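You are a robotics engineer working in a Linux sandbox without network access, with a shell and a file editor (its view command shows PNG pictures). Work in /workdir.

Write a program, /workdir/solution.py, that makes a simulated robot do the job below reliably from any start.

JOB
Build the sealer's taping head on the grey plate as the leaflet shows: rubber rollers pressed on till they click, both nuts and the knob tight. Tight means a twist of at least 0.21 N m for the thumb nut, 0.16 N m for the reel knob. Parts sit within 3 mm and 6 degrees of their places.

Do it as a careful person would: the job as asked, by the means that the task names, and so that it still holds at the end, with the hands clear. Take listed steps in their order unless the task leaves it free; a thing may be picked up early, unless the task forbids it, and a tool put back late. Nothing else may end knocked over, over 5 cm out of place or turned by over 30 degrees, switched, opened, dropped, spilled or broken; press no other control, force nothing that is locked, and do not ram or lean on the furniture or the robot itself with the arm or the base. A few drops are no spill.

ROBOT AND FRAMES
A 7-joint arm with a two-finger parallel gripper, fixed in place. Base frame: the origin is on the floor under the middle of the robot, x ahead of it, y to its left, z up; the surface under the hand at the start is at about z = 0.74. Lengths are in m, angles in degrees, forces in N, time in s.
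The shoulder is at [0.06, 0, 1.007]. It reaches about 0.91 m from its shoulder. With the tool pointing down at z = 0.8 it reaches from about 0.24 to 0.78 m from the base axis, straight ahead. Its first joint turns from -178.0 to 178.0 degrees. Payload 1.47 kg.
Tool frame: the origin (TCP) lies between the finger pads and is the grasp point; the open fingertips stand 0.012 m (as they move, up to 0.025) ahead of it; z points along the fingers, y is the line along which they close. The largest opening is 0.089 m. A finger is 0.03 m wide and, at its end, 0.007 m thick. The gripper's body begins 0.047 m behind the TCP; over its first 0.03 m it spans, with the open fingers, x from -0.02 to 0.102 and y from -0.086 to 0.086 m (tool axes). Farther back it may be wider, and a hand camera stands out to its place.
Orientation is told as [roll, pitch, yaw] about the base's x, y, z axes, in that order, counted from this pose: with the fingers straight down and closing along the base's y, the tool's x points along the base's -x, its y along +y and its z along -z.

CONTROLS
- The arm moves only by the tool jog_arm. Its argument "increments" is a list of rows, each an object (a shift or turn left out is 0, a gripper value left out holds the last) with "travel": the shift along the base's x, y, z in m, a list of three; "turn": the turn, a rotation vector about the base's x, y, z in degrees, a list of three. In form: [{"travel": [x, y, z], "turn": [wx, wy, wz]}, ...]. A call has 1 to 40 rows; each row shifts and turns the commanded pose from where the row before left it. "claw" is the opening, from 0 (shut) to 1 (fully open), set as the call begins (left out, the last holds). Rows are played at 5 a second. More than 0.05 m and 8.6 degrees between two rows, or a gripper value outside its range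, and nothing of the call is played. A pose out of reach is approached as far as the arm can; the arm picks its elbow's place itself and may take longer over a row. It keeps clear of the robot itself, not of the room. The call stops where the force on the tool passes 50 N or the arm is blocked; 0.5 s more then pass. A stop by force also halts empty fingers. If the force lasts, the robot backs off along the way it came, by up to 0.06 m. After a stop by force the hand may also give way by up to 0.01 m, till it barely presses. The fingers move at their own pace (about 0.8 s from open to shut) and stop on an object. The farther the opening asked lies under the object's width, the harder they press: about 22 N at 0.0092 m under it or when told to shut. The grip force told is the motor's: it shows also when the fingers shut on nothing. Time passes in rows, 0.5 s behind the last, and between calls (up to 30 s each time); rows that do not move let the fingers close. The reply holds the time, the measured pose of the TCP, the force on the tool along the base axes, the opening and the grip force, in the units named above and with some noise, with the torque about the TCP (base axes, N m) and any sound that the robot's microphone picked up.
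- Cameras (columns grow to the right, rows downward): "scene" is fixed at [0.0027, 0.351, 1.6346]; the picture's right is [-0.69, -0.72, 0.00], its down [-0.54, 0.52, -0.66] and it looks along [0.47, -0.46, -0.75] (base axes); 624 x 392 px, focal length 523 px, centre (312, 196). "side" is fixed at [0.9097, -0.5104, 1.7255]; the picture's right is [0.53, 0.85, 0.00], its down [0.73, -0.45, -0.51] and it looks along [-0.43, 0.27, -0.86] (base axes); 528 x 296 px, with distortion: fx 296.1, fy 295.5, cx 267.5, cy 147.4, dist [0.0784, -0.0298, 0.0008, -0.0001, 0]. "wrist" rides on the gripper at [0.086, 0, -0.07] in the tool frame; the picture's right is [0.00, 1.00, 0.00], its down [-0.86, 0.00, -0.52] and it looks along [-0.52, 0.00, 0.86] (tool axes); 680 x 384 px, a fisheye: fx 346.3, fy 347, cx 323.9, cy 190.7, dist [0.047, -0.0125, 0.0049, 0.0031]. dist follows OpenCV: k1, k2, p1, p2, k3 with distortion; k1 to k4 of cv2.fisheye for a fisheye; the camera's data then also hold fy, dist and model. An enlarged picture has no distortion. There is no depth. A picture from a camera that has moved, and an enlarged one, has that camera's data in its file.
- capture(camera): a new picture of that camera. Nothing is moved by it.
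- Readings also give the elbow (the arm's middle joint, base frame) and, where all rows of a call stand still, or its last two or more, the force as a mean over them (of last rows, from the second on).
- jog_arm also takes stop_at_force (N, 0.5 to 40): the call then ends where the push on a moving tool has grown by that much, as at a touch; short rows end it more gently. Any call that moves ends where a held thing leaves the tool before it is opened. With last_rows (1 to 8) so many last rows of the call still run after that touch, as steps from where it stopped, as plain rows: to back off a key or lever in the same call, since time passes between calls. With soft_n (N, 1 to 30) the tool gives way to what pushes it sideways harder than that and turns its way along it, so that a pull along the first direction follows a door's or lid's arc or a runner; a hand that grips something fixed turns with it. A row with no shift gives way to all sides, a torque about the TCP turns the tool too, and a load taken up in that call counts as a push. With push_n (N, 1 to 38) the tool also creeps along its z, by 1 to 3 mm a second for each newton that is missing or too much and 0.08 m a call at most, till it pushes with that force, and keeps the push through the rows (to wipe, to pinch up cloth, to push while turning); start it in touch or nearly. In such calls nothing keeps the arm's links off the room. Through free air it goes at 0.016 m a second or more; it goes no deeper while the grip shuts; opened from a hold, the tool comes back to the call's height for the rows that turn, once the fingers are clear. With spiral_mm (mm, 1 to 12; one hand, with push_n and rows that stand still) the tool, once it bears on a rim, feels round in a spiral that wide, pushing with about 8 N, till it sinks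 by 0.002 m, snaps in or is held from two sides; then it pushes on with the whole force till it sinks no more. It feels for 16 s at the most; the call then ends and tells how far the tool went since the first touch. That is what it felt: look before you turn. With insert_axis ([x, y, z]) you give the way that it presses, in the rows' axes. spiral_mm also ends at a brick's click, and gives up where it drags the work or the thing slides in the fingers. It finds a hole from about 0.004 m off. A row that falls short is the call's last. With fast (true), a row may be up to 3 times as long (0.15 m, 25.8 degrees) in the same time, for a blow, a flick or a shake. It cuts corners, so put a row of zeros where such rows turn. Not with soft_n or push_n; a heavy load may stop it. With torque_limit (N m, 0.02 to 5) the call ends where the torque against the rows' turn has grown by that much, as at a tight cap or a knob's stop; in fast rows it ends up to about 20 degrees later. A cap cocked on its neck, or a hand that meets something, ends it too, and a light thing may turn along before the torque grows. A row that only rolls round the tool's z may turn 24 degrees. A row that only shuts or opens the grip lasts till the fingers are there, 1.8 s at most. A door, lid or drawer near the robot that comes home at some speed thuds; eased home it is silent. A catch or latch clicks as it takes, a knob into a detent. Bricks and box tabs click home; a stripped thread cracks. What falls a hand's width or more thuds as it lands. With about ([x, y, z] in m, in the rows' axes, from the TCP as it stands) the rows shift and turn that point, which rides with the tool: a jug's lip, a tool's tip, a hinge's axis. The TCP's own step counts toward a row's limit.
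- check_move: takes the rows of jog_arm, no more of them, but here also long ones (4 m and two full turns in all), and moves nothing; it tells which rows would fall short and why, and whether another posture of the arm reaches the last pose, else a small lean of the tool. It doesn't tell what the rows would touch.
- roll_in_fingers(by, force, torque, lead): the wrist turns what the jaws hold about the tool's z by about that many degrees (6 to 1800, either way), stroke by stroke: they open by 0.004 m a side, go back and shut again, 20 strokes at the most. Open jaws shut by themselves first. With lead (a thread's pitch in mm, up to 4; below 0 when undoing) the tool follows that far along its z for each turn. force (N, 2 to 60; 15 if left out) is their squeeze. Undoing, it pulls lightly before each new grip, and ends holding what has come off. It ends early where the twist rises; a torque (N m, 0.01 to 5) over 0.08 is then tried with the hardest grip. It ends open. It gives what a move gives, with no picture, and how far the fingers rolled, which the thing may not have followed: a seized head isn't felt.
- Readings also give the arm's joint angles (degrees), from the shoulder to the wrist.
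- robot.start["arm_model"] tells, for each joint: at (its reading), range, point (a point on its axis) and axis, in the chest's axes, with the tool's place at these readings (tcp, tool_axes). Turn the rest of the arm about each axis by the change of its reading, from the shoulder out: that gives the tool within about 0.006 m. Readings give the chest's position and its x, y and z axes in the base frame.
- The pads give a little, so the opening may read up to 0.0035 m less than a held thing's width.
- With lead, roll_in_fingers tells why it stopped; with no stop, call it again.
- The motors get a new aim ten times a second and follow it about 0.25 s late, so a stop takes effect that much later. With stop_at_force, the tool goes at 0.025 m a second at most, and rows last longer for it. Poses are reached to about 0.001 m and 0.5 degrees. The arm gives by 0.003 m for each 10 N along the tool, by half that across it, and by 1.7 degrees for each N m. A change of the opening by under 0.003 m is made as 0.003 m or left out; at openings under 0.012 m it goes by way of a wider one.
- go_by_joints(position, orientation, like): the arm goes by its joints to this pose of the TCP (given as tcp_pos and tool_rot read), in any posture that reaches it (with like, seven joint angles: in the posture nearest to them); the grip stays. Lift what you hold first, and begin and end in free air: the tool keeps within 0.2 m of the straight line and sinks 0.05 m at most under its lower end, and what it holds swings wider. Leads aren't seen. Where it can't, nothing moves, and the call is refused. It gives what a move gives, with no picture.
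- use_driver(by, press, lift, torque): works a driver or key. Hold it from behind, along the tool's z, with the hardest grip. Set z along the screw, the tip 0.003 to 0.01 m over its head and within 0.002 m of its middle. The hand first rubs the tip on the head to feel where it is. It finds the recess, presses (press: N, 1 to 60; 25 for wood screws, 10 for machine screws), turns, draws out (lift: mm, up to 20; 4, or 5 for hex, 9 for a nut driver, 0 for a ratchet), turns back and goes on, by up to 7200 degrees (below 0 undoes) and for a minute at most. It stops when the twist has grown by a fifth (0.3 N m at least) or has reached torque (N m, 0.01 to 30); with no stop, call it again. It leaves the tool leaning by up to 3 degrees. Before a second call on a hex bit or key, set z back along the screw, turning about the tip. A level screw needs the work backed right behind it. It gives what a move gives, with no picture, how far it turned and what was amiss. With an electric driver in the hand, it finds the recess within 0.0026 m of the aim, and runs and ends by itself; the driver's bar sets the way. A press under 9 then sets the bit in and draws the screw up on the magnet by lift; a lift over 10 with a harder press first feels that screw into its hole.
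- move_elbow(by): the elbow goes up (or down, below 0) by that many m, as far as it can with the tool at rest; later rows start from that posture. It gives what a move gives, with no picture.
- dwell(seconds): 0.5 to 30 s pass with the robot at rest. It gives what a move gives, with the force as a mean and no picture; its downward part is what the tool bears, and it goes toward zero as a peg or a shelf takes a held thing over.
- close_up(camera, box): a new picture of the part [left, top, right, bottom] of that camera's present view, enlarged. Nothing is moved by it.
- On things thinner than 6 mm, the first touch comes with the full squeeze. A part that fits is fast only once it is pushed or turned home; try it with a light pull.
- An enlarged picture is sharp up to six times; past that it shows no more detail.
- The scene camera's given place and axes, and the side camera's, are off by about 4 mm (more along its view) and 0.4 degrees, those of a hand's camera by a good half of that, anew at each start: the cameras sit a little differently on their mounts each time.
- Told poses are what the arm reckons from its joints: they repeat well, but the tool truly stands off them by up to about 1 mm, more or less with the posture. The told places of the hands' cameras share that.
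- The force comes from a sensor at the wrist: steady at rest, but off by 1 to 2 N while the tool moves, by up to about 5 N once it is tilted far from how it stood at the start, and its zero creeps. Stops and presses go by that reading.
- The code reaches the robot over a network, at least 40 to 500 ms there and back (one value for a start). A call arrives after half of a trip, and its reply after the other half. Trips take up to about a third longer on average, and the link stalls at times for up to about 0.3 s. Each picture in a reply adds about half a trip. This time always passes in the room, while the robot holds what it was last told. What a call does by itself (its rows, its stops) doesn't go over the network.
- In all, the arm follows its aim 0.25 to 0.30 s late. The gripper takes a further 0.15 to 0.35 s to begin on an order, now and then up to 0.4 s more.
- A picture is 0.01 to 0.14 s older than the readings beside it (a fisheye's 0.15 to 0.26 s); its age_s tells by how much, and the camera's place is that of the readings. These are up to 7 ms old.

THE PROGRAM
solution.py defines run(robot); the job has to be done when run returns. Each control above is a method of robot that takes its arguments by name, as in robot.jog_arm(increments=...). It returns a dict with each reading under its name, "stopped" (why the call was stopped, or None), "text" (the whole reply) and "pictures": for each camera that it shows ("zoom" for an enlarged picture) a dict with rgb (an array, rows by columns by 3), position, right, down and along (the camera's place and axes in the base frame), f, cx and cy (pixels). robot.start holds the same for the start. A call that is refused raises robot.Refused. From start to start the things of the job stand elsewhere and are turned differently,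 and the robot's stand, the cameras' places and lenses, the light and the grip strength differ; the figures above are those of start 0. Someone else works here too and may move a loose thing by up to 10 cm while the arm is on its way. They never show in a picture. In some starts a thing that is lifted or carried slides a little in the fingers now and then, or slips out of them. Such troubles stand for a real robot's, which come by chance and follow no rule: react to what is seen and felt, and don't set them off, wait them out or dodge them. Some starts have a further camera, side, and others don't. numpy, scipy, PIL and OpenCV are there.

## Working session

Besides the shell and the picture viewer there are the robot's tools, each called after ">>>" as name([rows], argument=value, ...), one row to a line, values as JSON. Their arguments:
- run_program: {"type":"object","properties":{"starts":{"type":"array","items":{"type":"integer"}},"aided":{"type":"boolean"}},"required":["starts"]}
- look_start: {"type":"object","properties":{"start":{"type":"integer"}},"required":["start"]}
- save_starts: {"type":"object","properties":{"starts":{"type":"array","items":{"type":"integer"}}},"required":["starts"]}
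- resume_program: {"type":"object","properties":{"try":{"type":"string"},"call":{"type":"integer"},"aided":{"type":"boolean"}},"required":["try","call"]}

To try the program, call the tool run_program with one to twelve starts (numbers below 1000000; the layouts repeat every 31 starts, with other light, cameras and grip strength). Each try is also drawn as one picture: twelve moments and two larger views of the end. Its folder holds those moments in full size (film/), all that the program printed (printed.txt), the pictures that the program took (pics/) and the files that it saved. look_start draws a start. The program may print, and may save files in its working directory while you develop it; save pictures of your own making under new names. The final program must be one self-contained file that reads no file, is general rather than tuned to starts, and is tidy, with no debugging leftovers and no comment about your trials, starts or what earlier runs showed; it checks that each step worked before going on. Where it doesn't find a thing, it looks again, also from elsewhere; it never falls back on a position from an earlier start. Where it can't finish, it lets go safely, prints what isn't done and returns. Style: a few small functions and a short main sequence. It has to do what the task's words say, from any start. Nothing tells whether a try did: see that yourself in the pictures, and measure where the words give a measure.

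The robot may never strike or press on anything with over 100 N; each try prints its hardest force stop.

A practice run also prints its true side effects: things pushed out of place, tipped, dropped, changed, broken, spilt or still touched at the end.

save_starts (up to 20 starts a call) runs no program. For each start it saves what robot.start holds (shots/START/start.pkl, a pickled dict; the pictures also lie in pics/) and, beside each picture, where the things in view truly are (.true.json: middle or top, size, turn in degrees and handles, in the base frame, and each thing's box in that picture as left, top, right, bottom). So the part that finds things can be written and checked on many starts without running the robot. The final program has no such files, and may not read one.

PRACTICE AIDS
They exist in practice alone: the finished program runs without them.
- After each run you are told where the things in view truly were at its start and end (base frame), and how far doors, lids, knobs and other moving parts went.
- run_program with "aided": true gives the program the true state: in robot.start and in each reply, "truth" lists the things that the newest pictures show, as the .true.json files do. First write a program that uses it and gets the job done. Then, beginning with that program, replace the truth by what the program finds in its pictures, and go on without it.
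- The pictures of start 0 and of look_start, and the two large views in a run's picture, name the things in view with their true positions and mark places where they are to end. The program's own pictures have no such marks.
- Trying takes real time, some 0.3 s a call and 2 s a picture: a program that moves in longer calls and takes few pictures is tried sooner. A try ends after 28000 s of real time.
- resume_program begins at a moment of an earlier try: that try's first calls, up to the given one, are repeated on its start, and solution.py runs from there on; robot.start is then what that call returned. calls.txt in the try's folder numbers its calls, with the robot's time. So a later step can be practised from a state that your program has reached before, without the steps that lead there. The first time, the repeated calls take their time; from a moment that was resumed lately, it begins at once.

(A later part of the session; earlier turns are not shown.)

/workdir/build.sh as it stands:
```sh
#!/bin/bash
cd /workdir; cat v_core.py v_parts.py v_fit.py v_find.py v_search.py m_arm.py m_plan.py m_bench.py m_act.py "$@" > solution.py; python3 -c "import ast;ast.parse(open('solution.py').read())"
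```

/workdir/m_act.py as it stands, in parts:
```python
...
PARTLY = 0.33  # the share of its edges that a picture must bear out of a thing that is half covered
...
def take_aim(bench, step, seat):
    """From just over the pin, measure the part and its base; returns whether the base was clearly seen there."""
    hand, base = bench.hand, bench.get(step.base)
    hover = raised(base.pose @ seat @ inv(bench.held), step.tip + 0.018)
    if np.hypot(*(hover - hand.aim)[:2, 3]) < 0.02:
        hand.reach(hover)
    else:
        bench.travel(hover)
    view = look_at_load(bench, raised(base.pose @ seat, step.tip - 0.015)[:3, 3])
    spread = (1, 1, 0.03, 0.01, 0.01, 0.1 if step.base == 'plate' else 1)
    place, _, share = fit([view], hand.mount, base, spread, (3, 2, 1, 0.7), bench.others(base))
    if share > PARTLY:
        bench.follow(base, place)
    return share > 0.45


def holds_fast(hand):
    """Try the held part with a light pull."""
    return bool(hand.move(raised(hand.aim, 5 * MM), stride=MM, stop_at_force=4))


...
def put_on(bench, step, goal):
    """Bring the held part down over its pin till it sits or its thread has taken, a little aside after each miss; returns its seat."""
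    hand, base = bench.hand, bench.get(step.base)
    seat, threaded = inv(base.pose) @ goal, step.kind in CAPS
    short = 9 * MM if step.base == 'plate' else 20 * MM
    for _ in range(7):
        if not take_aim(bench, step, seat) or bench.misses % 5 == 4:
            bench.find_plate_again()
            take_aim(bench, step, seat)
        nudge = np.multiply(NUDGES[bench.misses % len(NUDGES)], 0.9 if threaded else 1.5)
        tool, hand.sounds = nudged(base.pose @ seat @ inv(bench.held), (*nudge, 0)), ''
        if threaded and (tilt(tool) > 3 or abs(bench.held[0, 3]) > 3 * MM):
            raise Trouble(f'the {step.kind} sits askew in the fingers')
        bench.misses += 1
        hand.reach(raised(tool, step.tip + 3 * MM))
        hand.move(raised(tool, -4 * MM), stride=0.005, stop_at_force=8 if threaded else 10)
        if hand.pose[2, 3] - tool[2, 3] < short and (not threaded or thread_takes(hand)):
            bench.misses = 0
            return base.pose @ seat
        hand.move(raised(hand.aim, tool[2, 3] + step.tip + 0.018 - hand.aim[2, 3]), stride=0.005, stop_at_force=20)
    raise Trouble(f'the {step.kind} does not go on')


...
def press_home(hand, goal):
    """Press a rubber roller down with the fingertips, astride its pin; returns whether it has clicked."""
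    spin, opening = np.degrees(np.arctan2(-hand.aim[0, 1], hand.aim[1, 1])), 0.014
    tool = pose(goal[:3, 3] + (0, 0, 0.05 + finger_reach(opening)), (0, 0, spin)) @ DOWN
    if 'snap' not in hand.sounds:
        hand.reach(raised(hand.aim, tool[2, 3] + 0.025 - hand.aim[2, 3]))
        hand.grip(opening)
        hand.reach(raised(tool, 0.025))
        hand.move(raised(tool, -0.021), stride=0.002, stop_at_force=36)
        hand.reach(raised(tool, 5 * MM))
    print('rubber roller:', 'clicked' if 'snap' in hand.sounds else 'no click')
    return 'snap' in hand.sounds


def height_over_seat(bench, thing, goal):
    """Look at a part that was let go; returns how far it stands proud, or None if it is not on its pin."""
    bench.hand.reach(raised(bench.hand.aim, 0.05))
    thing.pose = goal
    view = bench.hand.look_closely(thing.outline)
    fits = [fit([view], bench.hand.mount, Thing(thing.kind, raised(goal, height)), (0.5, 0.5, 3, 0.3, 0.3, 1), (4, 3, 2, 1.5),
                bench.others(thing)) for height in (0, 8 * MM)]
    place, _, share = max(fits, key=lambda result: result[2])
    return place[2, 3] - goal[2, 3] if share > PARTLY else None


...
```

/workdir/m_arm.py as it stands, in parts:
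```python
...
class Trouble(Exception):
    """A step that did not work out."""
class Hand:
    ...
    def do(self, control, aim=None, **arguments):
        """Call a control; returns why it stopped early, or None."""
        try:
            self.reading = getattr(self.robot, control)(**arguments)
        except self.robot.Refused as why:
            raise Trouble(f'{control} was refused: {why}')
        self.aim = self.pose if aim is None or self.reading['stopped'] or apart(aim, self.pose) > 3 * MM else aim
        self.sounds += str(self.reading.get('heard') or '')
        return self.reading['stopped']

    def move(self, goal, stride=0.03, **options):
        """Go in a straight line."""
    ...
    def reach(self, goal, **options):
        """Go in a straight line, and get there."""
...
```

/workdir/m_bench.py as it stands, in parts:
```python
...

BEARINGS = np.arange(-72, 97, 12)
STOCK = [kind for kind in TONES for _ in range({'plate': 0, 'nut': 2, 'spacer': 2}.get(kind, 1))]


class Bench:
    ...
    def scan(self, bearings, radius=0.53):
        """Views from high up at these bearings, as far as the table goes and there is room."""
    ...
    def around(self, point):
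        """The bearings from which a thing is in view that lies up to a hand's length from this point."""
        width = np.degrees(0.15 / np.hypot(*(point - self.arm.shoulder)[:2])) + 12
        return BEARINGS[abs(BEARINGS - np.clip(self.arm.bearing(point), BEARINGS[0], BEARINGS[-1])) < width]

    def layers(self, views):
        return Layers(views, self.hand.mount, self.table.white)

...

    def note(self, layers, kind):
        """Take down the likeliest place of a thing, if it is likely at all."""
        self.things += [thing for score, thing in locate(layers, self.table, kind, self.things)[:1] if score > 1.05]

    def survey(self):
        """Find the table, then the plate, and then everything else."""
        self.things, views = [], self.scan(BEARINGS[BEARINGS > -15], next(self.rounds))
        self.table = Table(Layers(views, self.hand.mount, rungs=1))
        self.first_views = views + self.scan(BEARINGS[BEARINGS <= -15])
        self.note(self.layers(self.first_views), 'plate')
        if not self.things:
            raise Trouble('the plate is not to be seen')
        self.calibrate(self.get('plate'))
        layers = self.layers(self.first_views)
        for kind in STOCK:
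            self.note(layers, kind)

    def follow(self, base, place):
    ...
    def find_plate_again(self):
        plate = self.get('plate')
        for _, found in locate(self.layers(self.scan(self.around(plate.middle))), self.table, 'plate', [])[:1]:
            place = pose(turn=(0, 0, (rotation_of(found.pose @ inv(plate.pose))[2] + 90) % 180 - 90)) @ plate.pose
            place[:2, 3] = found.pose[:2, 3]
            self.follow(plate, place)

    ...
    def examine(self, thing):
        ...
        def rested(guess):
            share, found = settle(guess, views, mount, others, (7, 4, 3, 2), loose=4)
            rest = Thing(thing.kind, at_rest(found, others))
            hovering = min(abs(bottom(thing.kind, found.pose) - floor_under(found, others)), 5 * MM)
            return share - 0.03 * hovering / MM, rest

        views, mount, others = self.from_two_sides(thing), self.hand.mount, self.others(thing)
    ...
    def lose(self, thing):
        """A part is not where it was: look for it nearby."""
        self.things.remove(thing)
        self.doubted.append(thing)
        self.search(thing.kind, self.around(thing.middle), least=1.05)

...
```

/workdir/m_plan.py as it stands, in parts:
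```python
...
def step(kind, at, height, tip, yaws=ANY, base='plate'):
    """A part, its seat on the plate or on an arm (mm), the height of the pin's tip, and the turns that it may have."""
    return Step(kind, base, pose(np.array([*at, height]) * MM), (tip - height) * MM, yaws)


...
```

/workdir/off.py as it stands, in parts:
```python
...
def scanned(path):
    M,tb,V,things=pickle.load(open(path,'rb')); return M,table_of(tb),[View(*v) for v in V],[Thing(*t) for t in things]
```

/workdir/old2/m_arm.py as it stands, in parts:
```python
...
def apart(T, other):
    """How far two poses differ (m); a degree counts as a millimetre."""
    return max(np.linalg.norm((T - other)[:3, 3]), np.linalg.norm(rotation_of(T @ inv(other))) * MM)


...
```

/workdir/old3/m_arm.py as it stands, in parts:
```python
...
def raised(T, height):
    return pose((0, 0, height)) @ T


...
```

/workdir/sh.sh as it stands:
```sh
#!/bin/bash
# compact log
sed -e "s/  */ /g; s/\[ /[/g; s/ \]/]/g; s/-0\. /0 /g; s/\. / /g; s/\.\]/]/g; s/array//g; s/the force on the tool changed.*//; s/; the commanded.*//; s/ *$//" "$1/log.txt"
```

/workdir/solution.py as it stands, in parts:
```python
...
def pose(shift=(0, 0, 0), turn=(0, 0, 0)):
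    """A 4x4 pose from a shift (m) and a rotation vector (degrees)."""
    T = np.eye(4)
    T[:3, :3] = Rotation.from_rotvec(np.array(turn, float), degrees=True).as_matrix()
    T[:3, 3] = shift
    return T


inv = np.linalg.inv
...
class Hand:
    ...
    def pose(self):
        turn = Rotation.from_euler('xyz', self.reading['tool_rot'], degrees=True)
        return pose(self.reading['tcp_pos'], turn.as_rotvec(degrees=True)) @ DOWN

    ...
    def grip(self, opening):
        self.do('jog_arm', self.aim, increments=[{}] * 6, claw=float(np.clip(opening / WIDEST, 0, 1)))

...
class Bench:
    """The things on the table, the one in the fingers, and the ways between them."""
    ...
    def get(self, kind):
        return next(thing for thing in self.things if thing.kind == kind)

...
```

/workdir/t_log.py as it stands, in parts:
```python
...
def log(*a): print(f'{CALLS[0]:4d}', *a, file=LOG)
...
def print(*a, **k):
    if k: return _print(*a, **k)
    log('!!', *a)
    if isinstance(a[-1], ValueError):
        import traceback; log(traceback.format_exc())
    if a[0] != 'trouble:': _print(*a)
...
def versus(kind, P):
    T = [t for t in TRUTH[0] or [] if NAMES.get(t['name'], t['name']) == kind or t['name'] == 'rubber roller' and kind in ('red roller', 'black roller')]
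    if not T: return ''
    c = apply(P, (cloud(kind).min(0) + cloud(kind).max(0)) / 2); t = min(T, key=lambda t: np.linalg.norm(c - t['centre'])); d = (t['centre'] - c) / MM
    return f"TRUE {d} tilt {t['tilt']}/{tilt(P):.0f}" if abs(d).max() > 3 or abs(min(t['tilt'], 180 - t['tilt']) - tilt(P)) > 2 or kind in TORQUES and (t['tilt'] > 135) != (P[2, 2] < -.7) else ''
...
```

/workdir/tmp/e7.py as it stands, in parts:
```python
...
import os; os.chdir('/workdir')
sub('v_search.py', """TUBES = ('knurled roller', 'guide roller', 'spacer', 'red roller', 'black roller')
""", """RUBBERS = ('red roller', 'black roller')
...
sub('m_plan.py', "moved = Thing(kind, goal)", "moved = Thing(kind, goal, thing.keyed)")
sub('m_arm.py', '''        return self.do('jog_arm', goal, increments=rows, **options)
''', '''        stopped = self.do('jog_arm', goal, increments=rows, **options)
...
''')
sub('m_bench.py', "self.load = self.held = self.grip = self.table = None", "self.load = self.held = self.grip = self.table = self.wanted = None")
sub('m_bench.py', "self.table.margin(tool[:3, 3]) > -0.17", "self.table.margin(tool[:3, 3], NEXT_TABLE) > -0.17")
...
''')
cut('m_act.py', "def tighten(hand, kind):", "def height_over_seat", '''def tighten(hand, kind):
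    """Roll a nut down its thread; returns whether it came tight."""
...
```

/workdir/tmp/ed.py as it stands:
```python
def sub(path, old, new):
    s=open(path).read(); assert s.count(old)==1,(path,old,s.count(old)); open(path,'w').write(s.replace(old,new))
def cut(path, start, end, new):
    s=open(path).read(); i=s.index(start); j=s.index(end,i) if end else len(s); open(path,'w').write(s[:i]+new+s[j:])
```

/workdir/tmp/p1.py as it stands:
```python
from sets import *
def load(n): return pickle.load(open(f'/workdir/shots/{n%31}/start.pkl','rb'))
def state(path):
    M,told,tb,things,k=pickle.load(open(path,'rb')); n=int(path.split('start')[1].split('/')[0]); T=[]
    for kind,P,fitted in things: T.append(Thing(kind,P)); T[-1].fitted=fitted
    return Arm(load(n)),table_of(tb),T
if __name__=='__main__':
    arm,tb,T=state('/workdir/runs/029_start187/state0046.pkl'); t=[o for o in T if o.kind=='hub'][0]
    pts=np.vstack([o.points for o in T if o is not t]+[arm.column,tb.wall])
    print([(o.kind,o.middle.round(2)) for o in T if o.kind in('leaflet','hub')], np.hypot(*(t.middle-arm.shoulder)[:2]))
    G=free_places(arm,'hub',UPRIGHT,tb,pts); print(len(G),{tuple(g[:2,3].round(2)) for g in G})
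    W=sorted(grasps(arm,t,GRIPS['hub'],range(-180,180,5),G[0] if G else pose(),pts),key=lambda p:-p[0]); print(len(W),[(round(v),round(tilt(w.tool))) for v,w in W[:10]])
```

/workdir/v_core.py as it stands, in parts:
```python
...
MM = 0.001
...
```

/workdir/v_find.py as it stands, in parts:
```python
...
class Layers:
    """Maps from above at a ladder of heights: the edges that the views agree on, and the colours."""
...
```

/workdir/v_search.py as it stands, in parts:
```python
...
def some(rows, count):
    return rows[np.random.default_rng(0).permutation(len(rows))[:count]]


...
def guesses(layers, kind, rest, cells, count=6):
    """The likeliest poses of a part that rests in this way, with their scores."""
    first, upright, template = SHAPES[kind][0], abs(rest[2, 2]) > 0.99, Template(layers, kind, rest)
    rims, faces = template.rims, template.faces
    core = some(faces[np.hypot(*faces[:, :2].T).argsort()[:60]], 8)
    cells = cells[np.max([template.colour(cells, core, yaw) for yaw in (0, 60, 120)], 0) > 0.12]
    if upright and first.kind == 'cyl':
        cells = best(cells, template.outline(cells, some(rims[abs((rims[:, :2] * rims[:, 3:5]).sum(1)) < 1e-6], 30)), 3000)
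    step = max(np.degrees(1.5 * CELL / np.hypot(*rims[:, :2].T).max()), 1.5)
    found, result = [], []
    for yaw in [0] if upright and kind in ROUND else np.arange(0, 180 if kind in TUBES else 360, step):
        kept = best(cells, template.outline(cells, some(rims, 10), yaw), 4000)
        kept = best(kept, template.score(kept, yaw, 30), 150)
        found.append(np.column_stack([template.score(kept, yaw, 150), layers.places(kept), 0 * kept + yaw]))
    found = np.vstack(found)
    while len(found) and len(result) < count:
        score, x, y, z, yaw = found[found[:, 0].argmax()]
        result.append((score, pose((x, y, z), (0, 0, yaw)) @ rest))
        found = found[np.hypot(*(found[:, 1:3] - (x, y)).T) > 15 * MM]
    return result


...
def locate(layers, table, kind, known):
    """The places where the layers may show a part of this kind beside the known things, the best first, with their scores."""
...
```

```bash
cd /workdir && cat > tmp/e8.py <<'E'
from ed import *
import os; os.chdir('/workdir')
sub('v_search.py', "core = some(faces[np.hypot(*faces[:, :2].T).argsort()[:60]], 8)", "core = some(faces[np.hypot(*faces[:, :2].T).argsort()[:5000 if kind == 'plate' else 60]], 8)")
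E
cd tmp && python3 e8.py && cat > r11.py <<'E'
from p1 import *
from multiprocessing import Pool
import time
def work(f):
    M,tb,V,T=scanned(f); P=[t for t in T if t.kind=='plate'][0]; t0=time.time()
    L=Layers(V,M,tb.white); C=locate(L,tb,'plate',[])
    return f'{f[-27:]} {len(V)} '+str([(round(float(s),2),((c.middle-P.middle)[:2]/MM).round(0).tolist()) for s,c in C[:3]])+' %.0fs'%(time.time()-t0)
if __name__=='__main__':
    F=['/workdir/runs/039_start143/scan0418.pkl','/workdir/runs/039_start143/scan0529.pkl']
    for d in glob.glob('/workdir/runs/03[3-9]_*'):
        if '143' in d or '038' in d: continue
        S=[f for f in sorted(glob.glob(d+'/scan*.pkl')) if f[-8:-4].isdigit() and int(f[-8:-4])>380]
        F+=S[-1:]
    print('\n'.join(Pool(2).map(work,F,1)))
E
time OMP_NUM_THREADS=1 timeout 570 python3 r11.py
```

```text
s/039_start143/scan0418.pkl 5 [(1.26, [10.0, 1.0]), (0.74, [-14.0, 19.0]), (0.69, [-29.0, 29.0])] 7s
s/039_start143/scan0529.pkl 5 [(1.27, [30.0, -21.0]), (0.7, [4.0, 3.0]), (0.63, [17.0, -1.0])] 7s
s/033_start225/scan0682.pkl 5 [(0.93, [47.0, -85.0]), (0.91, [3.0, -14.0]), (0.89, [11.0, -28.0])] 6s
s/039_start159/scan0616.pkl 3 [(1.5, [1.0, -0.0]), (1.22, [-2.0, -41.0]), (1.1, [-3.0, -62.0])] 5s
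s/033_start230/scan0640.pkl 6 [(0.56, [-3.0, 100.0]), (0.34, [-35.0, 69.0]), (0.33, [-46.0, 53.0])] 6s
s/037_start255/scan0642.pkl 5 [(1.51, [1.0, 1.0]), (1.12, [24.0, -22.0]), (1.07, [14.0, -12.0])] 6s
s/037_start257/scan0383.pkl 4 [(0.19, [-69.0, 129.0]), (0.16, [-84.0, 146.0]), (0.16, [-69.0, 90.0])] 5s
s/033_start223/scan0820.pkl 3 [(1.61, [0.0, -2.0]), (1.16, [0.0, -26.0]), (1.13, [0.0, -50.0])] 5s
s/033_start234/scan1380.pkl 3 [(0.78, [-4.0, -13.0]), (0.74, [-7.0, -48.0]), (0.52, [-8.0, -36.0])] 5s
s/039_start161/scan0517.pkl 4 [(1.59, [-1.0, -2.0]), (1.23, [-1.0, -31.0]), (1.22, [-1.0, -49.0])] 6s
s/033_start235/scan0911.pkl 5 [(1.08, [-1.0, -2.0]), (0.9, [-12.0, 10.0]), (0.83, [17.0, -20.0])] 7s
s/037_start267/scan0445.pkl 5 [(1.56, [-2.0, -0.0]), (1.1, [-25.0, 16.0]), (1.01, [-14.0, 8.0])] 6s
s/037_start263/scan0476.pkl 4 [(1.49, [0.0, 2.0]), (1.14, [-12.0, 21.0]), (1.1, [-24.0, 28.0])] 6s
s/033_start226/scan0712.pkl 6 [(1.0, [0.0, -1.0]), (0.56, [31.0, 23.0]), (0.51, [16.0, 8.0])] 7s
s/033_start232/scan0390.pkl 5 [(0.66, [-75.0, 85.0]), (0.61, [21.0, 30.0]), (0.56, [27.0, 44.0])] 6s
s/039_start160/scan0730.pkl 5 [(1.51, [-0.0, 0.0]), (1.1, [23.0, -22.0]), (1.07, [-33.0, 25.0])] 6s
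real	0m50.995s
user	1m32.489s
sys	0m3.799s
```

```bash
cd /workdir && cat > tmp/e9.py <<'E'
from ed import *
import os; os.chdir('/workdir')
sub('m_arm.py', """        self.aim = self.pose if aim is None or self.reading['stopped'] or apart(aim, self.pose) > 3 * MM else aim
""", """        pressing = np.linalg.norm(self.reading['force']) > 8
        followed = aim is not None and not self.reading['stopped'] and (pressing or apart(aim, self.pose) <= 3 * MM)
        self.aim = aim if followed else self.pose
""")
sub('m_bench.py', """        for _, found in locate(self.layers(self.scan(self.around(plate.middle))), self.table, 'plate', [])[:1]:
""", """        for found in self.likeliest(self.layers(self.scan(self.around(plate.middle))), 'plate', []):
""")
cut('m_bench.py', "    def note(self, layers, kind):", "    def survey(self):", '''    def likeliest(self, layers, kind, known):
        """A list with the likeliest place of a thing, if it is likely at all."""
        return [thing for score, thing in locate(layers, self.table, kind, known)[:1] if score > LIKELY]

''')
sub('m_bench.py', "        self.note(self.layers(self.first_views), 'plate')\n", "        self.things = self.likeliest(self.layers(self.first_views), 'plate', [])\n")
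sub('m_bench.py', "            self.note(layers, kind)\n", "            self.things += self.likeliest(layers, kind, self.things)\n")
sub('m_bench.py', "least=1.05)", "least=LIKELY)")
sub('m_bench.py', "BEARINGS = np.arange(-72, 97, 12)\n", "BEARINGS = np.arange(-72, 97, 12)\nLIKELY = 1.05  # the least score of a place that is worth going to\n")
sub('m_act.py', "returns whether the base was clearly seen there.", "returns the share of the base that was borne out.")
sub('m_act.py', "    return share > 0.45\n", "    return share\n")
sub('m_act.py', """        if not take_aim(bench, step, seat) or bench.misses % 5 == 4:
            bench.find_plate_again()
            take_aim(bench, step, seat)
""", """        if take_aim(bench, step, seat) < 0.45 or bench.misses % 5 == 4:
            bench.find_plate_again()
            if take_aim(bench, step, seat) < 0.2:
                raise Trouble(f'the {step.base} is not where it was')
""")
sub('m_act.py', "raised(hand.aim, 5 * MM), stride=MM, stop_at_force=4", "raised(hand.aim, 0.012), stride=MM, stop_at_force=4")
sub('m_act.py', "        hand.reach(raised(tool, 5 * MM))\n", "        hand.move(raised(tool, 5 * MM))\n")
sub('m_act.py', """    return place[2, 3] - goal[2, 3] if share > PARTLY else None
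""", """    height = place[2, 3] - goal[2, 3]
    return height if share > PARTLY and height > -5 * MM else None
""")
E
cd tmp && python3 e9.py; cd ..; grep -h " seat " runs/03[0-9]_*/log.txt | awk '{k=$3; for(i=4;i<=NF;i++) if($i ~ /^-?[0-9]+\.[0-9]$/){v=$i; break}; if(!(k in lo)||v+0<lo[k]) lo[k]=v+0; if(v+0>hi[k]) hi[k]=v+0} END{for(k in lo) print k,lo[k],hi[k]}'
```

```text
tape -2.8 1
spacer -1.3 1.7
guide -0.6 1.5
nut -2.4 9.1
red -7.4 39.7
hub -0.8 1.4
short -0.3 1.3
long 0 1.2
knurled 0.4 1.7
knob -0.9 8.4
brush -0.2 1.2
black -1.2 0.4
cover 0.1 6.1
```

```bash
cd /workdir && cat > t_e13.py <<'E'

_DONE = set(); _KINDS = []
_sd = set_down
def set_down(bench, goal):
    if bench.load.keyed and bench.load.pose[2, 2] < -.9 and 'lift' not in _DONE:
        _DONE.add('lift'); h = bench.hand; h.reach(raised(h.aim, .02)); h.grip(bench.grip.width + .008); log('INJECT lift'); raise Trouble('injected')
    return _sd(bench, goal)
_po = put_on
def put_on(bench, step, goal):
    if not _KINDS:
        r = np.random.default_rng(int(abs(bench.get('plate').pose[0, 3]) * 1e6)); _KINDS.extend(r.permutation(['spacer', 'cover', 'nut', 'nut', 'brush', 'hub', 'tape', 'knob', 'short arm'])[:2]); log('KINDS', _KINDS)
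    if step.kind in _KINDS and step.kind not in _DONE:
        _DONE.add(step.kind); h = bench.hand; base = bench.get(step.base); seat = inv(base.pose) @ goal
        take_aim(bench, step, seat); tool = base.pose @ seat @ inv(bench.held)
        h.reach(raised(tool, step.tip + 3 * MM)); h.move(raised(tool, step.tip - 3 * MM), stride=.003, stop_at_force=6)
        h.grip(bench.grip.width + .008); log('INJECT', step.kind); raise Trouble('injected')
    return _po(bench, step, goal)
_ois = Bench.on_its_seat
def _on(self, views):
    s, t = _ois(self, views); log('  onseat', t.kind, '%.2f' % s, (t.middle - self.wanted.middle) / MM, versus(t.kind, t.pose)); return s, t
Bench.on_its_seat = _on
E
sed -i "s/    log('!!', \*a)/    log('!!' if a[0] == 'trouble:' else '--', *a)/" t_log.py && ./build.sh t_log.py t_e13.py && python3 -c "
import importlib.util,os; os.chdir('/tmp'); s=importlib.util.spec_from_file_location('s','/workdir/solution.py'); m=importlib.util.module_from_spec(s); s.loader.exec_module(m)"
```

```text
(no output)
```

>>> run_program(starts=[236,165,167,168,173,199,203,204], aided=true)

```text
start 236: the program ran to its end; ended at 2041 s after 762 calls; force stops 0; side effects: none; picture: runs/040_start236/film.png
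truly, at the start (base frame, m): taping head plate middle [0.524, 0.209, 0.784], turned 144.0 degrees; long swing arm middle [0.214, 0.433, 0.77], turned 95.0 degrees; short swing arm middle [0.214, 0.612, 0.77], turned 69.0 degrees; knurled roller middle [0.068, 0.463, 0.767], turned 149.0 degrees; guide roller middle [0.433, 0.487, 0.775], turned -22.0 degrees; spacer tube middle [0.26, 0.221, 0.769], turned 38.0 degrees; spacer tube middle [0.497, 0.461, 0.769], turned -175.0 degrees; wiping brush middle [0.458, 0.536, 0.764], turned -70.0 degrees; cover plate middle [0.44, 0.084, 0.748], turned -46.0 degrees; reel hub middle [0.72, 0.024, 0.772], turned -53.0 degrees; parcel tape roll middle [0.929, -0.061, 0.764], turned -109.0 degrees; rubber roller middle [0.307, 0.331, 0.757], turned -26.0 degrees; rubber roller middle [0.597, 0.364, 0.757], turned 94.0 degrees; thumb nut middle [0.7, 0.232, 0.747], turned -127.0 degrees; thumb nut middle [0.917, 0.13, 0.747], turned 107.0 degrees; reel knob middle [0.723, -0.105, 0.75], turned 39.0 degrees
truly, at the end (base frame, m): taping head plate middle [0.523, 0.208, 0.784], turned 144.0 degrees; long swing arm middle [0.622, 0.137, 0.782], turned 44.0 degrees; short swing arm middle [0.522, 0.198, 0.782], turned 64.0 degrees; knurled roller middle [0.561, 0.124, 0.779], turned 23.0 degrees; guide roller middle [0.533, 0.145, 0.779], turned -118.0 degrees; spacer tube middle [0.616, 0.085, 0.781], turned -28.0 degrees; spacer tube middle [0.478, 0.184, 0.781], turned 99.0 degrees; wiping brush middle [0.596, 0.2, 0.776], turned 144.0 degrees; cover plate middle [0.547, 0.135, 0.818], turned -36.0 degrees; reel hub middle [0.429, 0.258, 0.784], turned -46.0 degrees; parcel tape roll middle [0.43, 0.258, 0.779], turned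 123.0 degrees; rubber roller middle [0.655, 0.168, 0.784], turned -161.0 degrees; rubber roller middle [0.538, 0.232, 0.784], turned 52.0 degrees; thumb nut middle [0.616, 0.084, 0.822], turned 132.0 degrees; thumb nut middle [0.478, 0.184, 0.822], turned 88.0 degrees; reel knob middle [0.429, 0.257, 0.827], turned 99.0 degrees
nut: the twist at the wrist rose to the torque asked for
nut: the twist at the wrist rose to the torque asked for
rubber roller: clicked
rubber roller: clicked
knob: the twist at the wrist rose to the torque asked for
the taping head is built

start 165: the program ran to its end; ended at 4104 s after 2342 calls; force stops 0; side effects: none; picture: runs/040_start165/film.png
truly, at the start (base frame, m): taping head plate middle [0.43, -0.347, 0.784], turned -90.0 degrees; long swing arm middle [0.615, 0.148, 0.77], turned 64.0 degrees; short swing arm middle [0.3, 0.07, 0.77], turned -82.0 degrees; knurled roller middle [0.48, 0.155, 0.767], turned 136.0 degrees; guide roller middle [0.551, -0.307, 0.767], turned 20.0 degrees; spacer tube middle [0.317, -0.026, 0.769], turned 107.0 degrees; spacer tube middle [0.628, -0.212, 0.769], turned 57.0 degrees; wiping brush middle [0.355, 0.027, 0.764], turned -69.0 degrees; cover plate middle [0.272, -0.164, 0.748], turned 81.0 degrees; reel hub middle [0.593, -0.419, 0.772], turned 95.0 degrees; parcel tape roll middle [0.503, -0.695, 0.764], turned 154.0 degrees; rubber roller middle [0.429, -0.131, 0.757], turned 90.0 degrees; rubber roller middle [0.687, 0.045, 0.757], turned 162.0 degrees; thumb nut middle [0.294, -0.439, 0.747], turned -16.0 degrees; thumb nut middle [0.278, -0.382, 0.747], turned -121.0 degrees; reel knob middle [0.327, -0.631, 0.75], turned 179.0 degrees
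truly, at the end (base frame, m): taping head plate middle [0.43, -0.347, 0.784], turned -90.0 degrees; long swing arm middle [0.43, -0.227, 0.782], turned 171.0 degrees; short swing arm middle [0.44, -0.343, 0.782], turned -168.0 degrees; knurled roller middle [0.475, -0.267, 0.779], turned 30.0 degrees; guide roller middle [0.475, -0.301, 0.779], turned -101.0 degrees; spacer tube middle [0.335, 0.155, 0.769], turned 116.0 degrees; spacer tube middle [0.476, -0.199, 0.781], turned 81.0 degrees; wiping brush middle [0.355, 0.027, 0.764], turned -69.0 degrees; cover plate middle [0.272, -0.164, 0.748], turned 81.0 degrees; reel hub middle [0.593, -0.419, 0.772], turned 95.0 degrees; parcel tape roll middle [0.503, -0.695, 0.764], turned 154.0 degrees; rubber roller middle [0.429, -0.131, 0.757], turned 90.0 degrees; rubber roller middle [0.687, 0.045, 0.757], turned 162.0 degrees; thumb nut middle [0.294, -0.439, 0.747], turned -16.0 degrees; thumb nut middle [0.278, -0.382, 0.747], turned -121.0 degrees; reel knob middle [0.327, -0.631, 0.75], turned 179.0 degrees
not done: spacer, spacer, cover, nut, nut, red roller, black roller, brush, hub, tape, knob

start 167: the program ran to its end; ended at 2629 s after 1108 calls; force stops 0; side effects: none; picture: runs/040_start167/film.png
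truly, at the start (base frame, m): taping head plate middle [0.467, -0.247, 0.784], turned -86.0 degrees; long swing arm middle [0.431, 0.186, 0.77], turned -74.0 degrees; short swing arm middle [0.322, 0.063, 0.77], turned 173.0 degrees; knurled roller middle [0.678, 0.082, 0.767], turned -135.0 degrees; guide roller middle [0.635, -0.139, 0.767], turned 95.0 degrees; spacer tube middle [0.525, 0.092, 0.777], turned 68.0 degrees; spacer tube middle [0.361, 0.19, 0.769], turned -123.0 degrees; wiping brush middle [0.384, -0.013, 0.764], turned 3.0 degrees; cover plate middle [0.313, -0.184, 0.748], turned -74.0 degrees; reel hub middle [0.506, -0.517, 0.772], turned 160.0 degrees; parcel tape roll middle [0.465, -0.669, 0.764], turned 145.0 degrees; rubber roller middle [0.675, 0.199, 0.757], turned -11.0 degrees; rubber roller middle [0.637, -0.307, 0.757], turned 78.0 degrees; thumb nut middle [0.316, -0.386, 0.747], turned 75.0 degrees; thumb nut middle [0.588, -0.669, 0.747], turned 157.0 degrees; reel knob middle [0.394, -0.538, 0.75], turned 39.0 degrees
truly, at the end (base frame, m): taping head plate middle [0.464, -0.247, 0.784], turned -85.0 degrees; long swing arm middle [0.455, -0.127, 0.782], turned 177.0 degrees; short swing arm middle [0.474, -0.242, 0.782], turned -162.0 degrees; knurled roller middle [0.503, -0.163, 0.779], turned 140.0 degrees; guide roller middle [0.506, -0.197, 0.779], turned 25.0 degrees; spacer tube middle [0.498, -0.096, 0.781], turned -62.0 degrees; spacer tube middle [0.511, -0.266, 0.781], turned 107.0 degrees; wiping brush middle [0.422, -0.186, 0.776], turned -85.0 degrees; cover plate middle [0.505, -0.18, 0.818], turned -85.0 degrees; reel hub middle [0.488, -0.35, 0.784], turned -175.0 degrees; parcel tape roll middle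 [0.489, -0.351, 0.779], turned 62.0 degrees; rubber roller middle [0.409, -0.124, 0.784], turned 145.0 degrees; rubber roller middle [0.439, -0.254, 0.784], turned -94.0 degrees; thumb nut middle [0.497, -0.096, 0.822], turned 91.0 degrees; thumb nut middle [0.511, -0.265, 0.822], turned 177.0 degrees; reel knob middle [0.488, -0.35, 0.827], turned 44.0 degrees
nut: the twist at the wrist rose to the torque asked for
nut: the twist at the wrist rose to the torque asked for
rubber roller: no click
rubber roller: no click
rubber roller: clicked
rubber roller: no click
rubber roller: clicked
knob: the twist at the wrist rose to the torque asked for
the taping head is built

start 168: the program ran to its end; ended at 2190 s after 1178 calls; force stops 0; side effects: none; picture: runs/040_start168/film.png
truly, at the start (base frame, m): taping head plate middle [0.433, -0.095, 0.784], turned -88.0 degrees; long swing arm middle [0.696, 0.115, 0.77], turned -136.0 degrees; short swing arm middle [0.523, 0.388, 0.77], turned -138.0 degrees; knurled roller middle [0.616, -0.117, 0.767], turned -152.0 degrees; guide roller middle [0.514, 0.117, 0.775], turned -13.0 degrees; spacer tube middle [0.291, 0.242, 0.769], turned 126.0 degrees; spacer tube middle [0.341, 0.278, 0.769], turned 74.0 degrees; wiping brush middle [0.372, 0.158, 0.764], turned 7.0 degrees; cover plate middle [0.273, -0.191, 0.748], turned 78.0 degrees; reel hub middle [0.481, -0.384, 0.772], turned 133.0 degrees; parcel tape roll middle [0.618, -0.544, 0.764], turned -24.0 degrees; rubber roller middle [0.279, 0.031, 0.757], turned 77.0 degrees; rubber roller middle [0.691, 0.232, 0.757], turned 150.0 degrees; thumb nut middle [0.568, -0.284, 0.747], turned -116.0 degrees; thumb nut middle [0.331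, -0.574, 0.747], turned 61.0 degrees; reel knob middle [0.453, -0.511, 0.75], turned -24.0 degrees
truly, at the end (base frame, m): taping head plate middle [0.433, -0.095, 0.784], turned -88.0 degrees; long swing arm middle [0.428, 0.026, 0.782], turned 174.0 degrees; short swing arm middle [0.443, -0.09, 0.782], turned -165.0 degrees; knurled roller middle [0.475, -0.012, 0.779], turned 91.0 degrees; guide roller middle [0.477, -0.046, 0.779], turned -115.0 degrees; spacer tube middle [0.473, 0.055, 0.781], turned 159.0 degrees; spacer tube middle [0.48, -0.115, 0.781], turned -103.0 degrees; wiping brush middle [0.372, 0.158, 0.764], turned 7.0 degrees; cover plate middle [0.476, -0.029, 0.818], turned 93.0 degrees; reel hub middle [0.481, -0.384, 0.772], turned 133.0 degrees; parcel tape roll middle [0.618, -0.544, 0.764], turned -24.0 degrees; rubber roller middle [0.279, 0.031, 0.757], turned 77.0 degrees; rubber roller middle [0.691, 0.232, 0.757], turned 150.0 degrees; thumb nut middle [0.472, 0.055, 0.83], turned -54.0 degrees; thumb nut middle [0.352, -0.447, 0.747], turned -174.0 degrees; reel knob middle [0.453, -0.511, 0.75], turned -24.0 degrees
not done: nut, nut, red roller, black roller, brush, hub, tape, knob

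start 173: the program ran to its end; ended at 2093 s after 744 calls; force stops 0; side effects: none; picture: runs/040_start173/film.png
truly, at the start (base frame, m): taping head plate middle [0.595, 0.212, 0.784], turned -45.0 degrees; long swing arm middle [0.269, 0.563, 0.77], turned -128.0 degrees; short swing arm middle [0.203, 0.437, 0.77], turned -25.0 degrees; knurled roller middle [0.389, 0.482, 0.775], turned -91.0 degrees; guide roller middle [0.24, 0.234, 0.767], turned 94.0 degrees; spacer tube middle [0.376, 0.217, 0.769], turned -105.0 degrees; spacer tube middle [0.337, 0.242, 0.769], turned 39.0 degrees; wiping brush middle [0.528, 0.445, 0.764], turned 151.0 degrees; cover plate middle [0.467, 0.081, 0.748], turned 160.0 degrees; reel hub middle [0.744, -0.064, 0.772], turned 151.0 degrees; parcel tape roll middle [0.862, -0.185, 0.764], turned 106.0 degrees; rubber roller middle [0.204, 0.293, 0.757], turned 83.0 degrees; rubber roller middle [0.483, 0.554, 0.757], turned 6.0 degrees; thumb nut middle [0.604, -0.054, 0.747], turned 100.0 degrees; thumb nut middle [0.682, 0.312, 0.747], turned -78.0 degrees; reel knob middle [0.834, 0.128, 0.75], turned -147.0 degrees
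truly, at the end (base frame, m): taping head plate middle [0.593, 0.211, 0.784], turned -44.0 degrees; long swing arm middle [0.507, 0.295, 0.782], turned -143.0 degrees; short swing arm middle [0.597, 0.22, 0.782], turned -121.0 degrees; knurled roller middle [0.568, 0.299, 0.779], turned 164.0 degrees; guide roller middle [0.592, 0.276, 0.779], turned -55.0 degrees; spacer tube middle [0.519, 0.346, 0.781], turned 64.0 degrees; spacer tube middle [0.641, 0.228, 0.781], turned -35.0 degrees; wiping brush middle [0.522, 0.229, 0.776], turned -44.0 degrees; cover plate middle [0.579, 0.288, 0.818], turned 136.0 degrees; reel hub middle [0.679, 0.148, 0.784], turned 134.0 degrees; parcel tape roll middle [0.68, 0.147, 0.779], turned -135.0 degrees; rubber roller middle [0.47, 0.267, 0.784], turned -147.0 degrees; rubber roller middle [0.578, 0.188, 0.784], turned 53.0 degrees; thumb nut middle [0.64, 0.228, 0.822], turned 96.0 degrees; thumb nut middle [0.519, 0.347, 0.822], turned -103.0 degrees; reel knob middle [0.678, 0.148, 0.827], turned -138.0 degrees
nut: it turns too hard, or the strokes slip, at about 0.28 N m
nut: the twist at the wrist rose to the torque asked for
rubber roller: clicked
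rubber roller: clicked
knob: the twist at the wrist rose to the torque asked for
the taping head is built

start 199: the program ran to its end; ended at 2334 s after 1100 calls; force stops 0; side effects: none; picture: runs/040_start199/film.png
truly, at the start (base frame, m): taping head plate middle [0.433, -0.095, 0.784], turned -88.0 degrees; long swing arm middle [0.696, 0.115, 0.77], turned -136.0 degrees; short swing arm middle [0.523, 0.388, 0.77], turned -138.0 degrees; knurled roller middle [0.616, -0.117, 0.767], turned -152.0 degrees; guide roller middle [0.514, 0.117, 0.775], turned -13.0 degrees; spacer tube middle [0.291, 0.242, 0.769], turned 126.0 degrees; spacer tube middle [0.341, 0.278, 0.769], turned 74.0 degrees; wiping brush middle [0.372, 0.158, 0.764], turned 7.0 degrees; cover plate middle [0.273, -0.191, 0.748], turned 78.0 degrees; reel hub middle [0.481, -0.384, 0.772], turned 133.0 degrees; parcel tape roll middle [0.618, -0.544, 0.764], turned -24.0 degrees; rubber roller middle [0.279, 0.031, 0.757], turned 77.0 degrees; rubber roller middle [0.691, 0.232, 0.757], turned 150.0 degrees; thumb nut middle [0.568, -0.284, 0.747], turned -116.0 degrees; thumb nut middle [0.331, -0.574, 0.747], turned 61.0 degrees; reel knob middle [0.453, -0.511, 0.75], turned -24.0 degrees
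truly, at the end (base frame, m): taping head plate middle [0.433, -0.095, 0.784], turned -88.0 degrees; long swing arm middle [0.428, 0.026, 0.782], turned 174.0 degrees; short swing arm middle [0.442, -0.09, 0.782], turned -166.0 degrees; knurled roller middle [0.475, -0.013, 0.779], turned 166.0 degrees; guide roller middle [0.477, -0.047, 0.779], turned -161.0 degrees; spacer tube middle [0.473, 0.055, 0.781], turned 119.0 degrees; spacer tube middle [0.48, -0.115, 0.781], turned -28.0 degrees; wiping brush middle [0.372, 0.158, 0.764], turned 7.0 degrees; cover plate middle [0.476, -0.03, 0.818], turned 93.0 degrees; reel hub middle [0.481, -0.384, 0.772], turned 133.0 degrees; parcel tape roll middle [0.618, -0.544, 0.764], turned -24.0 degrees; rubber roller middle [0.279, 0.031, 0.757], turned 77.0 degrees; rubber roller middle [0.691, 0.232, 0.757], turned 150.0 degrees; thumb nut middle [0.472, 0.055, 0.83], turned -55.0 degrees; thumb nut middle [0.607, 0.02, 0.747], turned -137.0 degrees; reel knob middle [0.453, -0.511, 0.75], turned -24.0 degrees
not done: nut, nut, red roller, black roller, brush, hub, tape, knob

start 203: the program ran to its end; ended at 2663 s after 1542 calls; force stops 0; side effects: none; picture: runs/040_start203/film.png
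truly, at the start (base frame, m): taping head plate middle [0.493, -0.201, 0.784], turned -88.0 degrees; long swing arm middle [0.361, 0.202, 0.77], turned 144.0 degrees; short swing arm middle [0.405, 0.001, 0.77], turned 178.0 degrees; knurled roller middle [0.588, -0.003, 0.775], turned -144.0 degrees; guide roller middle [0.558, 0.297, 0.767], turned -40.0 degrees; spacer tube middle [0.32, 0.128, 0.769], turned 132.0 degrees; spacer tube middle [0.465, 0.152, 0.769], turned -136.0 degrees; wiping brush middle [0.314, 0.015, 0.764], turned 34.0 degrees; cover plate middle [0.32, -0.303, 0.748], turned 82.0 degrees; reel hub middle [0.521, -0.493, 0.772], turned -17.0 degrees; parcel tape roll middle [0.578, -0.681, 0.764], turned 81.0 degrees; rubber roller middle [0.502, 0.281, 0.757], turned -168.0 degrees; rubber roller middle [0.338, -0.122, 0.757], turned 36.0 degrees; thumb nut middle [0.635, -0.282, 0.747], turned -2.0 degrees; thumb nut middle [0.414, -0.637, 0.747], turned 176.0 degrees; reel knob middle [0.299, -0.503, 0.75], turned 129.0 degrees
truly, at the end (base frame, m): taping head plate middle [0.493, -0.201, 0.784], turned -88.0 degrees; long swing arm middle [0.489, -0.08, 0.782], turned 173.0 degrees; short swing arm middle [0.502, -0.196, 0.782], turned -166.0 degrees; knurled roller middle [0.536, -0.119, 0.779], turned -49.0 degrees; guide roller middle [0.537, -0.154, 0.779], turned -133.0 degrees; spacer tube middle [0.533, -0.052, 0.781], turned 29.0 degrees; spacer tube middle [0.338, 0.154, 0.748], turned 107.0 degrees; wiping brush middle [0.314, 0.015, 0.764], turned 34.0 degrees; cover plate middle [0.32, -0.303, 0.748], turned 82.0 degrees; reel hub middle [0.521, -0.493, 0.772], turned -17.0 degrees; parcel tape roll middle [0.578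, -0.681, 0.764], turned 81.0 degrees; rubber roller middle [0.502, 0.281, 0.757], turned -168.0 degrees; rubber roller middle [0.338, -0.122, 0.757], turned 36.0 degrees; thumb nut middle [0.635, -0.282, 0.747], turned -2.0 degrees; thumb nut middle [0.414, -0.637, 0.747], turned 176.0 degrees; reel knob middle [0.299, -0.503, 0.75], turned 129.0 degrees
not done: spacer, cover, nut, nut, red roller, black roller, brush, hub, tape, knob

start 204: the program ran to its end; ended at 2472 s after 1313 calls; force stops 0; side effects: none; picture: runs/040_start204/film.png
truly, at the start (base frame, m): taping head plate middle [0.595, 0.212, 0.784], turned -45.0 degrees; long swing arm middle [0.269, 0.563, 0.77], turned -128.0 degrees; short swing arm middle [0.203, 0.437, 0.77], turned -25.0 degrees; knurled roller middle [0.388, 0.482, 0.775], turned -91.0 degrees; guide roller middle [0.24, 0.234, 0.767], turned 94.0 degrees; spacer tube middle [0.376, 0.217, 0.769], turned -105.0 degrees; spacer tube middle [0.337, 0.242, 0.769], turned 39.0 degrees; wiping brush middle [0.528, 0.446, 0.764], turned 151.0 degrees; cover plate middle [0.467, 0.081, 0.748], turned 160.0 degrees; reel hub middle [0.744, -0.063, 0.772], turned 151.0 degrees; parcel tape roll middle [0.862, -0.184, 0.764], turned 106.0 degrees; rubber roller middle [0.204, 0.293, 0.757], turned 83.0 degrees; rubber roller middle [0.483, 0.555, 0.757], turned 6.0 degrees; thumb nut middle [0.604, -0.054, 0.747], turned 100.0 degrees; thumb nut middle [0.681, 0.312, 0.747], turned -78.0 degrees; reel knob middle [0.834, 0.128, 0.75], turned -147.0 degrees
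truly, at the end (base frame, m): taping head plate middle [0.595, 0.212, 0.784], turned -45.0 degrees; long swing arm middle [0.509, 0.298, 0.782], turned -144.0 degrees; short swing arm middle [0.598, 0.222, 0.782], turned -123.0 degrees; knurled roller middle [0.57, 0.301, 0.779], turned 148.0 degrees; guide roller middle [0.594, 0.277, 0.779], turned -11.0 degrees; spacer tube middle [0.522, 0.349, 0.781], turned -135.0 degrees; spacer tube middle [0.642, 0.229, 0.781], turned -36.0 degrees; wiping brush middle [0.528, 0.446, 0.764], turned 151.0 degrees; cover plate middle [0.582, 0.289, 0.818], turned 135.0 degrees; reel hub middle [0.744, -0.063, 0.772], turned 151.0 degrees; parcel tape roll middle [0.862, -0.184, 0.764], turned 106.0 degrees; rubber roller middle [0.204, 0.293, 0.757], turned 83.0 degrees; rubber roller middle [0.483, 0.555, 0.757], turned 6.0 degrees; thumb nut middle [0.621, -0.024, 0.747], turned 100.0 degrees; thumb nut middle [0.521, 0.349, 0.83], turned -66.0 degrees; reel knob middle [0.834, 0.128, 0.75], turned -147.0 degrees
not done: nut, nut, red roller, black roller, brush, hub, tape, knob
```

```bash
cd /workdir; for n in 236 167 173 165 168 199 203 204; do echo "== $n"; ./sh.sh runs/040_start$n | grep -E "KINDS|INJECT|onseat|!!|exam.*(FAILED)|seat.*None" | awk '!/onseat/ || last~/INJECT|!!/ {print substr($0,1,150)} {last=$0}' | head -14; done
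```

```text
== 236
 57 KINDS [np.str_('short arm'), np.str_('tape')]
 93 !! trouble: the part has slipped out of the fingers
 109 onseat short arm 0.56 [-1.5 -3.3 0] TRUE [-127.3 239.6 -23.7] tilt 92/0
 141 !! trouble: the short arm is not where it was
 545 !! trouble: the part has slipped out of the fingers
 558 onseat hub 0.51 [-2.7 2 0] TRUE [291.9 -239.8 -12] tilt 0/0
 590 !! trouble: the hub is not where it was
 660 INJECT tape
 660 !! trouble: injected
 677 onseat tape 1.71 [0.3 2.8 -0]
== 167
 69 KINDS [np.str_('knob'), np.str_('tape')]
 339 !! trouble: the red roller is not where it was
 410 INJECT lift
 410 !! trouble: injected
 430 onseat red roller 1.72 [0.7 -0.9 -0]
 806 INJECT tape
 806 !! trouble: injected
 823 onseat tape 1.86 [2.2 1.4 0]
 896 INJECT knob
 896 !! trouble: injected
 913 onseat knob 0.89 [-0.1 0.7 0] TRUE [0.4 -0.9 8.2] tilt 0/0
 961 exam knob FAILED [533 -188.6 771.5] [0 0 0] [0 0 0] best 0.51 last 0.09 TRUE [-42.6 -161.2 62.5] tilt 0/90
 967 exam knob FAILED [531.2 -167.8 771.7] [0 0 0] [0 0 -0] best 1.00 last 1.00 TRUE [-40.9 -182 62.3] tilt 0/90
 973 exam knob FAILED [533.8 -198.7 771.9] [0 0 0] [0 0 -0] best 0.50 last 0.24 TRUE [-43.5 -151.1 62.1] tilt 0/90
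== 173
 57 KINDS [np.str_('spacer'), np.str_('tape')]
 160 INJECT spacer
 160 !! trouble: injected
 176 onseat spacer 1.36 [-0.1 1.1 -0]
 378 !! trouble: the part has slipped out of the fingers
 391 onseat black roller 0.63 [2.5 -4 -0] TRUE [-108 82.9 -0.4] tilt 0/0
 408 !! trouble: the part has slipped out of the fingers
 424 onseat black roller 0.63 [1 -2.2 -0] TRUE [-106.5 81.1 -0.4] tilt 0/0
 449 !! trouble: the part has slipped out of the fingers
 463 onseat black roller 0.61 [-0.1 -1.2 -0] TRUE [-105.3 80.2 -0.4] tilt 0/0
 492 !! trouble: the black roller is not where it was
 626 INJECT tape
 626 !! trouble: injected
 643 onseat tape 1.39 [1 3.4 -0]
== 165
 69 KINDS [np.str_('cover'), np.str_('spacer')]
 87 exam short arm FAILED [776 266.6 744.7] [0 0 0] [0 0 0] best 0.42 last 0.28 TRUE [-483.5 -184 26.7] tilt 0/85
 105 exam short arm FAILED [780.2 264.2 747.9] [0 0 0] [0 0 -0] best 0.42 last 0.32 TRUE [-472.5 -181.8 23.1] tilt 0/85
 111 exam short arm FAILED [682.7 265.6 746.9] [0 0 0] [0 0 0] best 0.35 last 0.35 TRUE [-390.2 -183 24.1] tilt 0/85
 117 exam short arm FAILED [758.9 264.3 748.3] [0 0 0] [0 0 0] best 0.43 last 0.36 TRUE [-466.4 -181.8 22.9] tilt 0/85
 169 exam short arm FAILED [653.9 265.4 753.5] [0 0 0] [0 0 0] best 0.33 last 0.33 TRUE [-346.1 -183.2 18.2] tilt 0/82
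 175 exam short arm FAILED [611.3 266 753] [0 0 0] [0 0 0] best 0.26 last 0.26 TRUE [-318.8 -183.5 18.6] tilt 0/82
 181 exam short arm FAILED [610.3 265.7 754.5] [0 0 0] [0 0 -0] best 0.27 last 0.26 TRUE [-302.4 -183.5 16.6] tilt 0/83
 232 exam short arm FAILED [584.6 267.4 747.5] [0 0 0] [0 0 0] best 0.36 last 0.35 TRUE [-291.7 -184.6 22.3] tilt 0/87
 238 exam short arm FAILED [526.3 268.4 746.2] [0 0 0] [0 0 0] best 0.36 last 0.25 TRUE [-233.5 -185.6 23.9] tilt 0/86
 244 exam short arm FAILED [520.2 268.7 745.4] [0 0 0] [0 0 0] best 0.36 last 0.36 TRUE [-212.7 -186.1 24.7] tilt 0/86
 296 exam short arm FAILED [686.9 271.7 747.4] [0 0 0] [0 0 0] best 0.33 last 0.19 TRUE [-379 -189.4 23.5] tilt 0/84
 302 exam short arm FAILED [781.4 264.9 752.8] [0 0 0] [0 0 0] best 0.43 last 0.34 TRUE [-473.7 -182.5 18.5] tilt 0/84
 308 exam short arm FAILED [656.8 272.1 747.8] [0 0 0] [0 0 -0] best 0.30 last 0.07 TRUE [-364.6 -189.6 22.7] tilt 0/85
== 168
 70 KINDS [np.str_('nut'), np.str_('brush')]
 241 INJECT nut
 241 !! trouble: injected
 261 onseat nut 1.03 [0.8 -1.6 0] TRUE [0.4 0.6 8.1] tilt 0/0
 318 !! trouble: the arm fell short
 375 !! trouble: the arm fell short
 435 !! trouble: the arm fell short
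 462 !! trouble: the arm fell short
 468 !! trouble: the part has slipped out of the fingers
 485 onseat nut 0.90 [-2.5 -0.3 0] TRUE [3.2 1.4 8.1] tilt 0/0
 601 !! trouble: the arm fell short
 667 !! trouble: the arm fell short
 727 !! trouble: the arm fell short
 784 !! trouble: the arm fell short
== 199
 69 KINDS [np.str_('spacer'), np.str_('nut')]
 171 INJECT spacer
 171 !! trouble: injected
 190 onseat spacer 1.26 [0.3 -1.4 -0]
 282 INJECT nut
 282 !! trouble: injected
 302 onseat nut 0.97 [-2.9 -0.7 0] TRUE [3.6 -0.3 7.8] tilt 0/0
 324 !! trouble: the arm fell short
 352 !! trouble: the part has slipped out of the fingers
 368 onseat nut 1.24 [0.8 0 0] TRUE [0.7 0.6 7.8] tilt 0/0
 422 !! trouble: the arm fell short
 482 !! trouble: the arm fell short
 509 !! trouble: the arm fell short
 563 !! trouble: the nut sits askew in the fingers
== 203
 69 KINDS [np.str_('cover'), np.str_('tape')]
 118 !! trouble: the part has slipped out of the fingers
 131 onseat knurled roller 0.56 [-0.3 0.5 0] TRUE [83.6 74.1 -28.5] tilt 90/0
 228 !! trouble: the part has slipped out of the fingers
 244 onseat guide roller 0.56 [-0.7 -0.1 -0] TRUE [27.9 134 -29.5] tilt 90/0
 331 !! trouble: the part has slipped out of the fingers
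 347 onseat spacer 0.71 [-1.7 -5.6 -0] TRUE [-211.3 185 -11.8] tilt 0/0
 417 exam spacer FAILED [581.5 17.6 777] [0 0 0] [0 0 -0] best 0.34 last 0.16 TRUE [-48.5 -69.6 4] tilt 0/0
 423 exam spacer FAILED [594.2 386.4 749.7] [0 0 0] [0 0 0] best 0.27 last 0.24 TRUE [-256.2 -232.4 -1.7] tilt 90/88
 429 exam spacer FAILED [543 -224 781.1] [0 0 0] [0 0 0] best 0.22 last 0.10 TRUE [-10 172 -0.1] tilt 0/0
 477 exam spacer FAILED [278.8 374.3 743.6] [0 0 0] [0 0 0] best 0.41 last 0.38 TRUE [59.2 -220.3 4.4] tilt 90/87
 483 exam spacer FAILED [573.3 -12.1 747.3] [0 0 0] [0 0 -0] best 0.08 last 0.03 TRUE [-40.3 -39.9 33.7] tilt 0/89
 489 exam spacer FAILED [280.9 -803.5 747.5] [0 0 0] [0 0 0] best 0.30 last 0.24 TRUE [252.1 751.5 33.5] tilt 0/87
 537 exam spacer FAILED [427.4 -287.7 756] [0 0 0] [0 0 0] best 0.43 last 0.37 TRUE [105.6 235.7 25] tilt 0/86
== 204
 57 KINDS [np.str_('cover'), np.str_('nut')]
 208 INJECT cover
 208 !! trouble: injected
 222 onseat cover 1.28 [-2.1 0.8 0]
 266 INJECT nut
 266 !! trouble: injected
 283 onseat nut 1.06 [-0.3 -0.7 0] TRUE [-0.6 2.4 7.6] tilt 0/0
 289 exam nut FAILED [521.6 346.6 823.7] [0 0 0] [0 0 -0] best 0.36 last 0.32 TRUE [-0.6 2.4 7.6] tilt 0/0
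 333 !! trouble: the plate is not where it was
 386 !! trouble: the plate is not where it was
 441 !! trouble: the plate is not where it was
 494 !! trouble: the plate is not where it was
 549 !! trouble: the plate is not where it was
 601 !! trouble: the plate is not where it was
```

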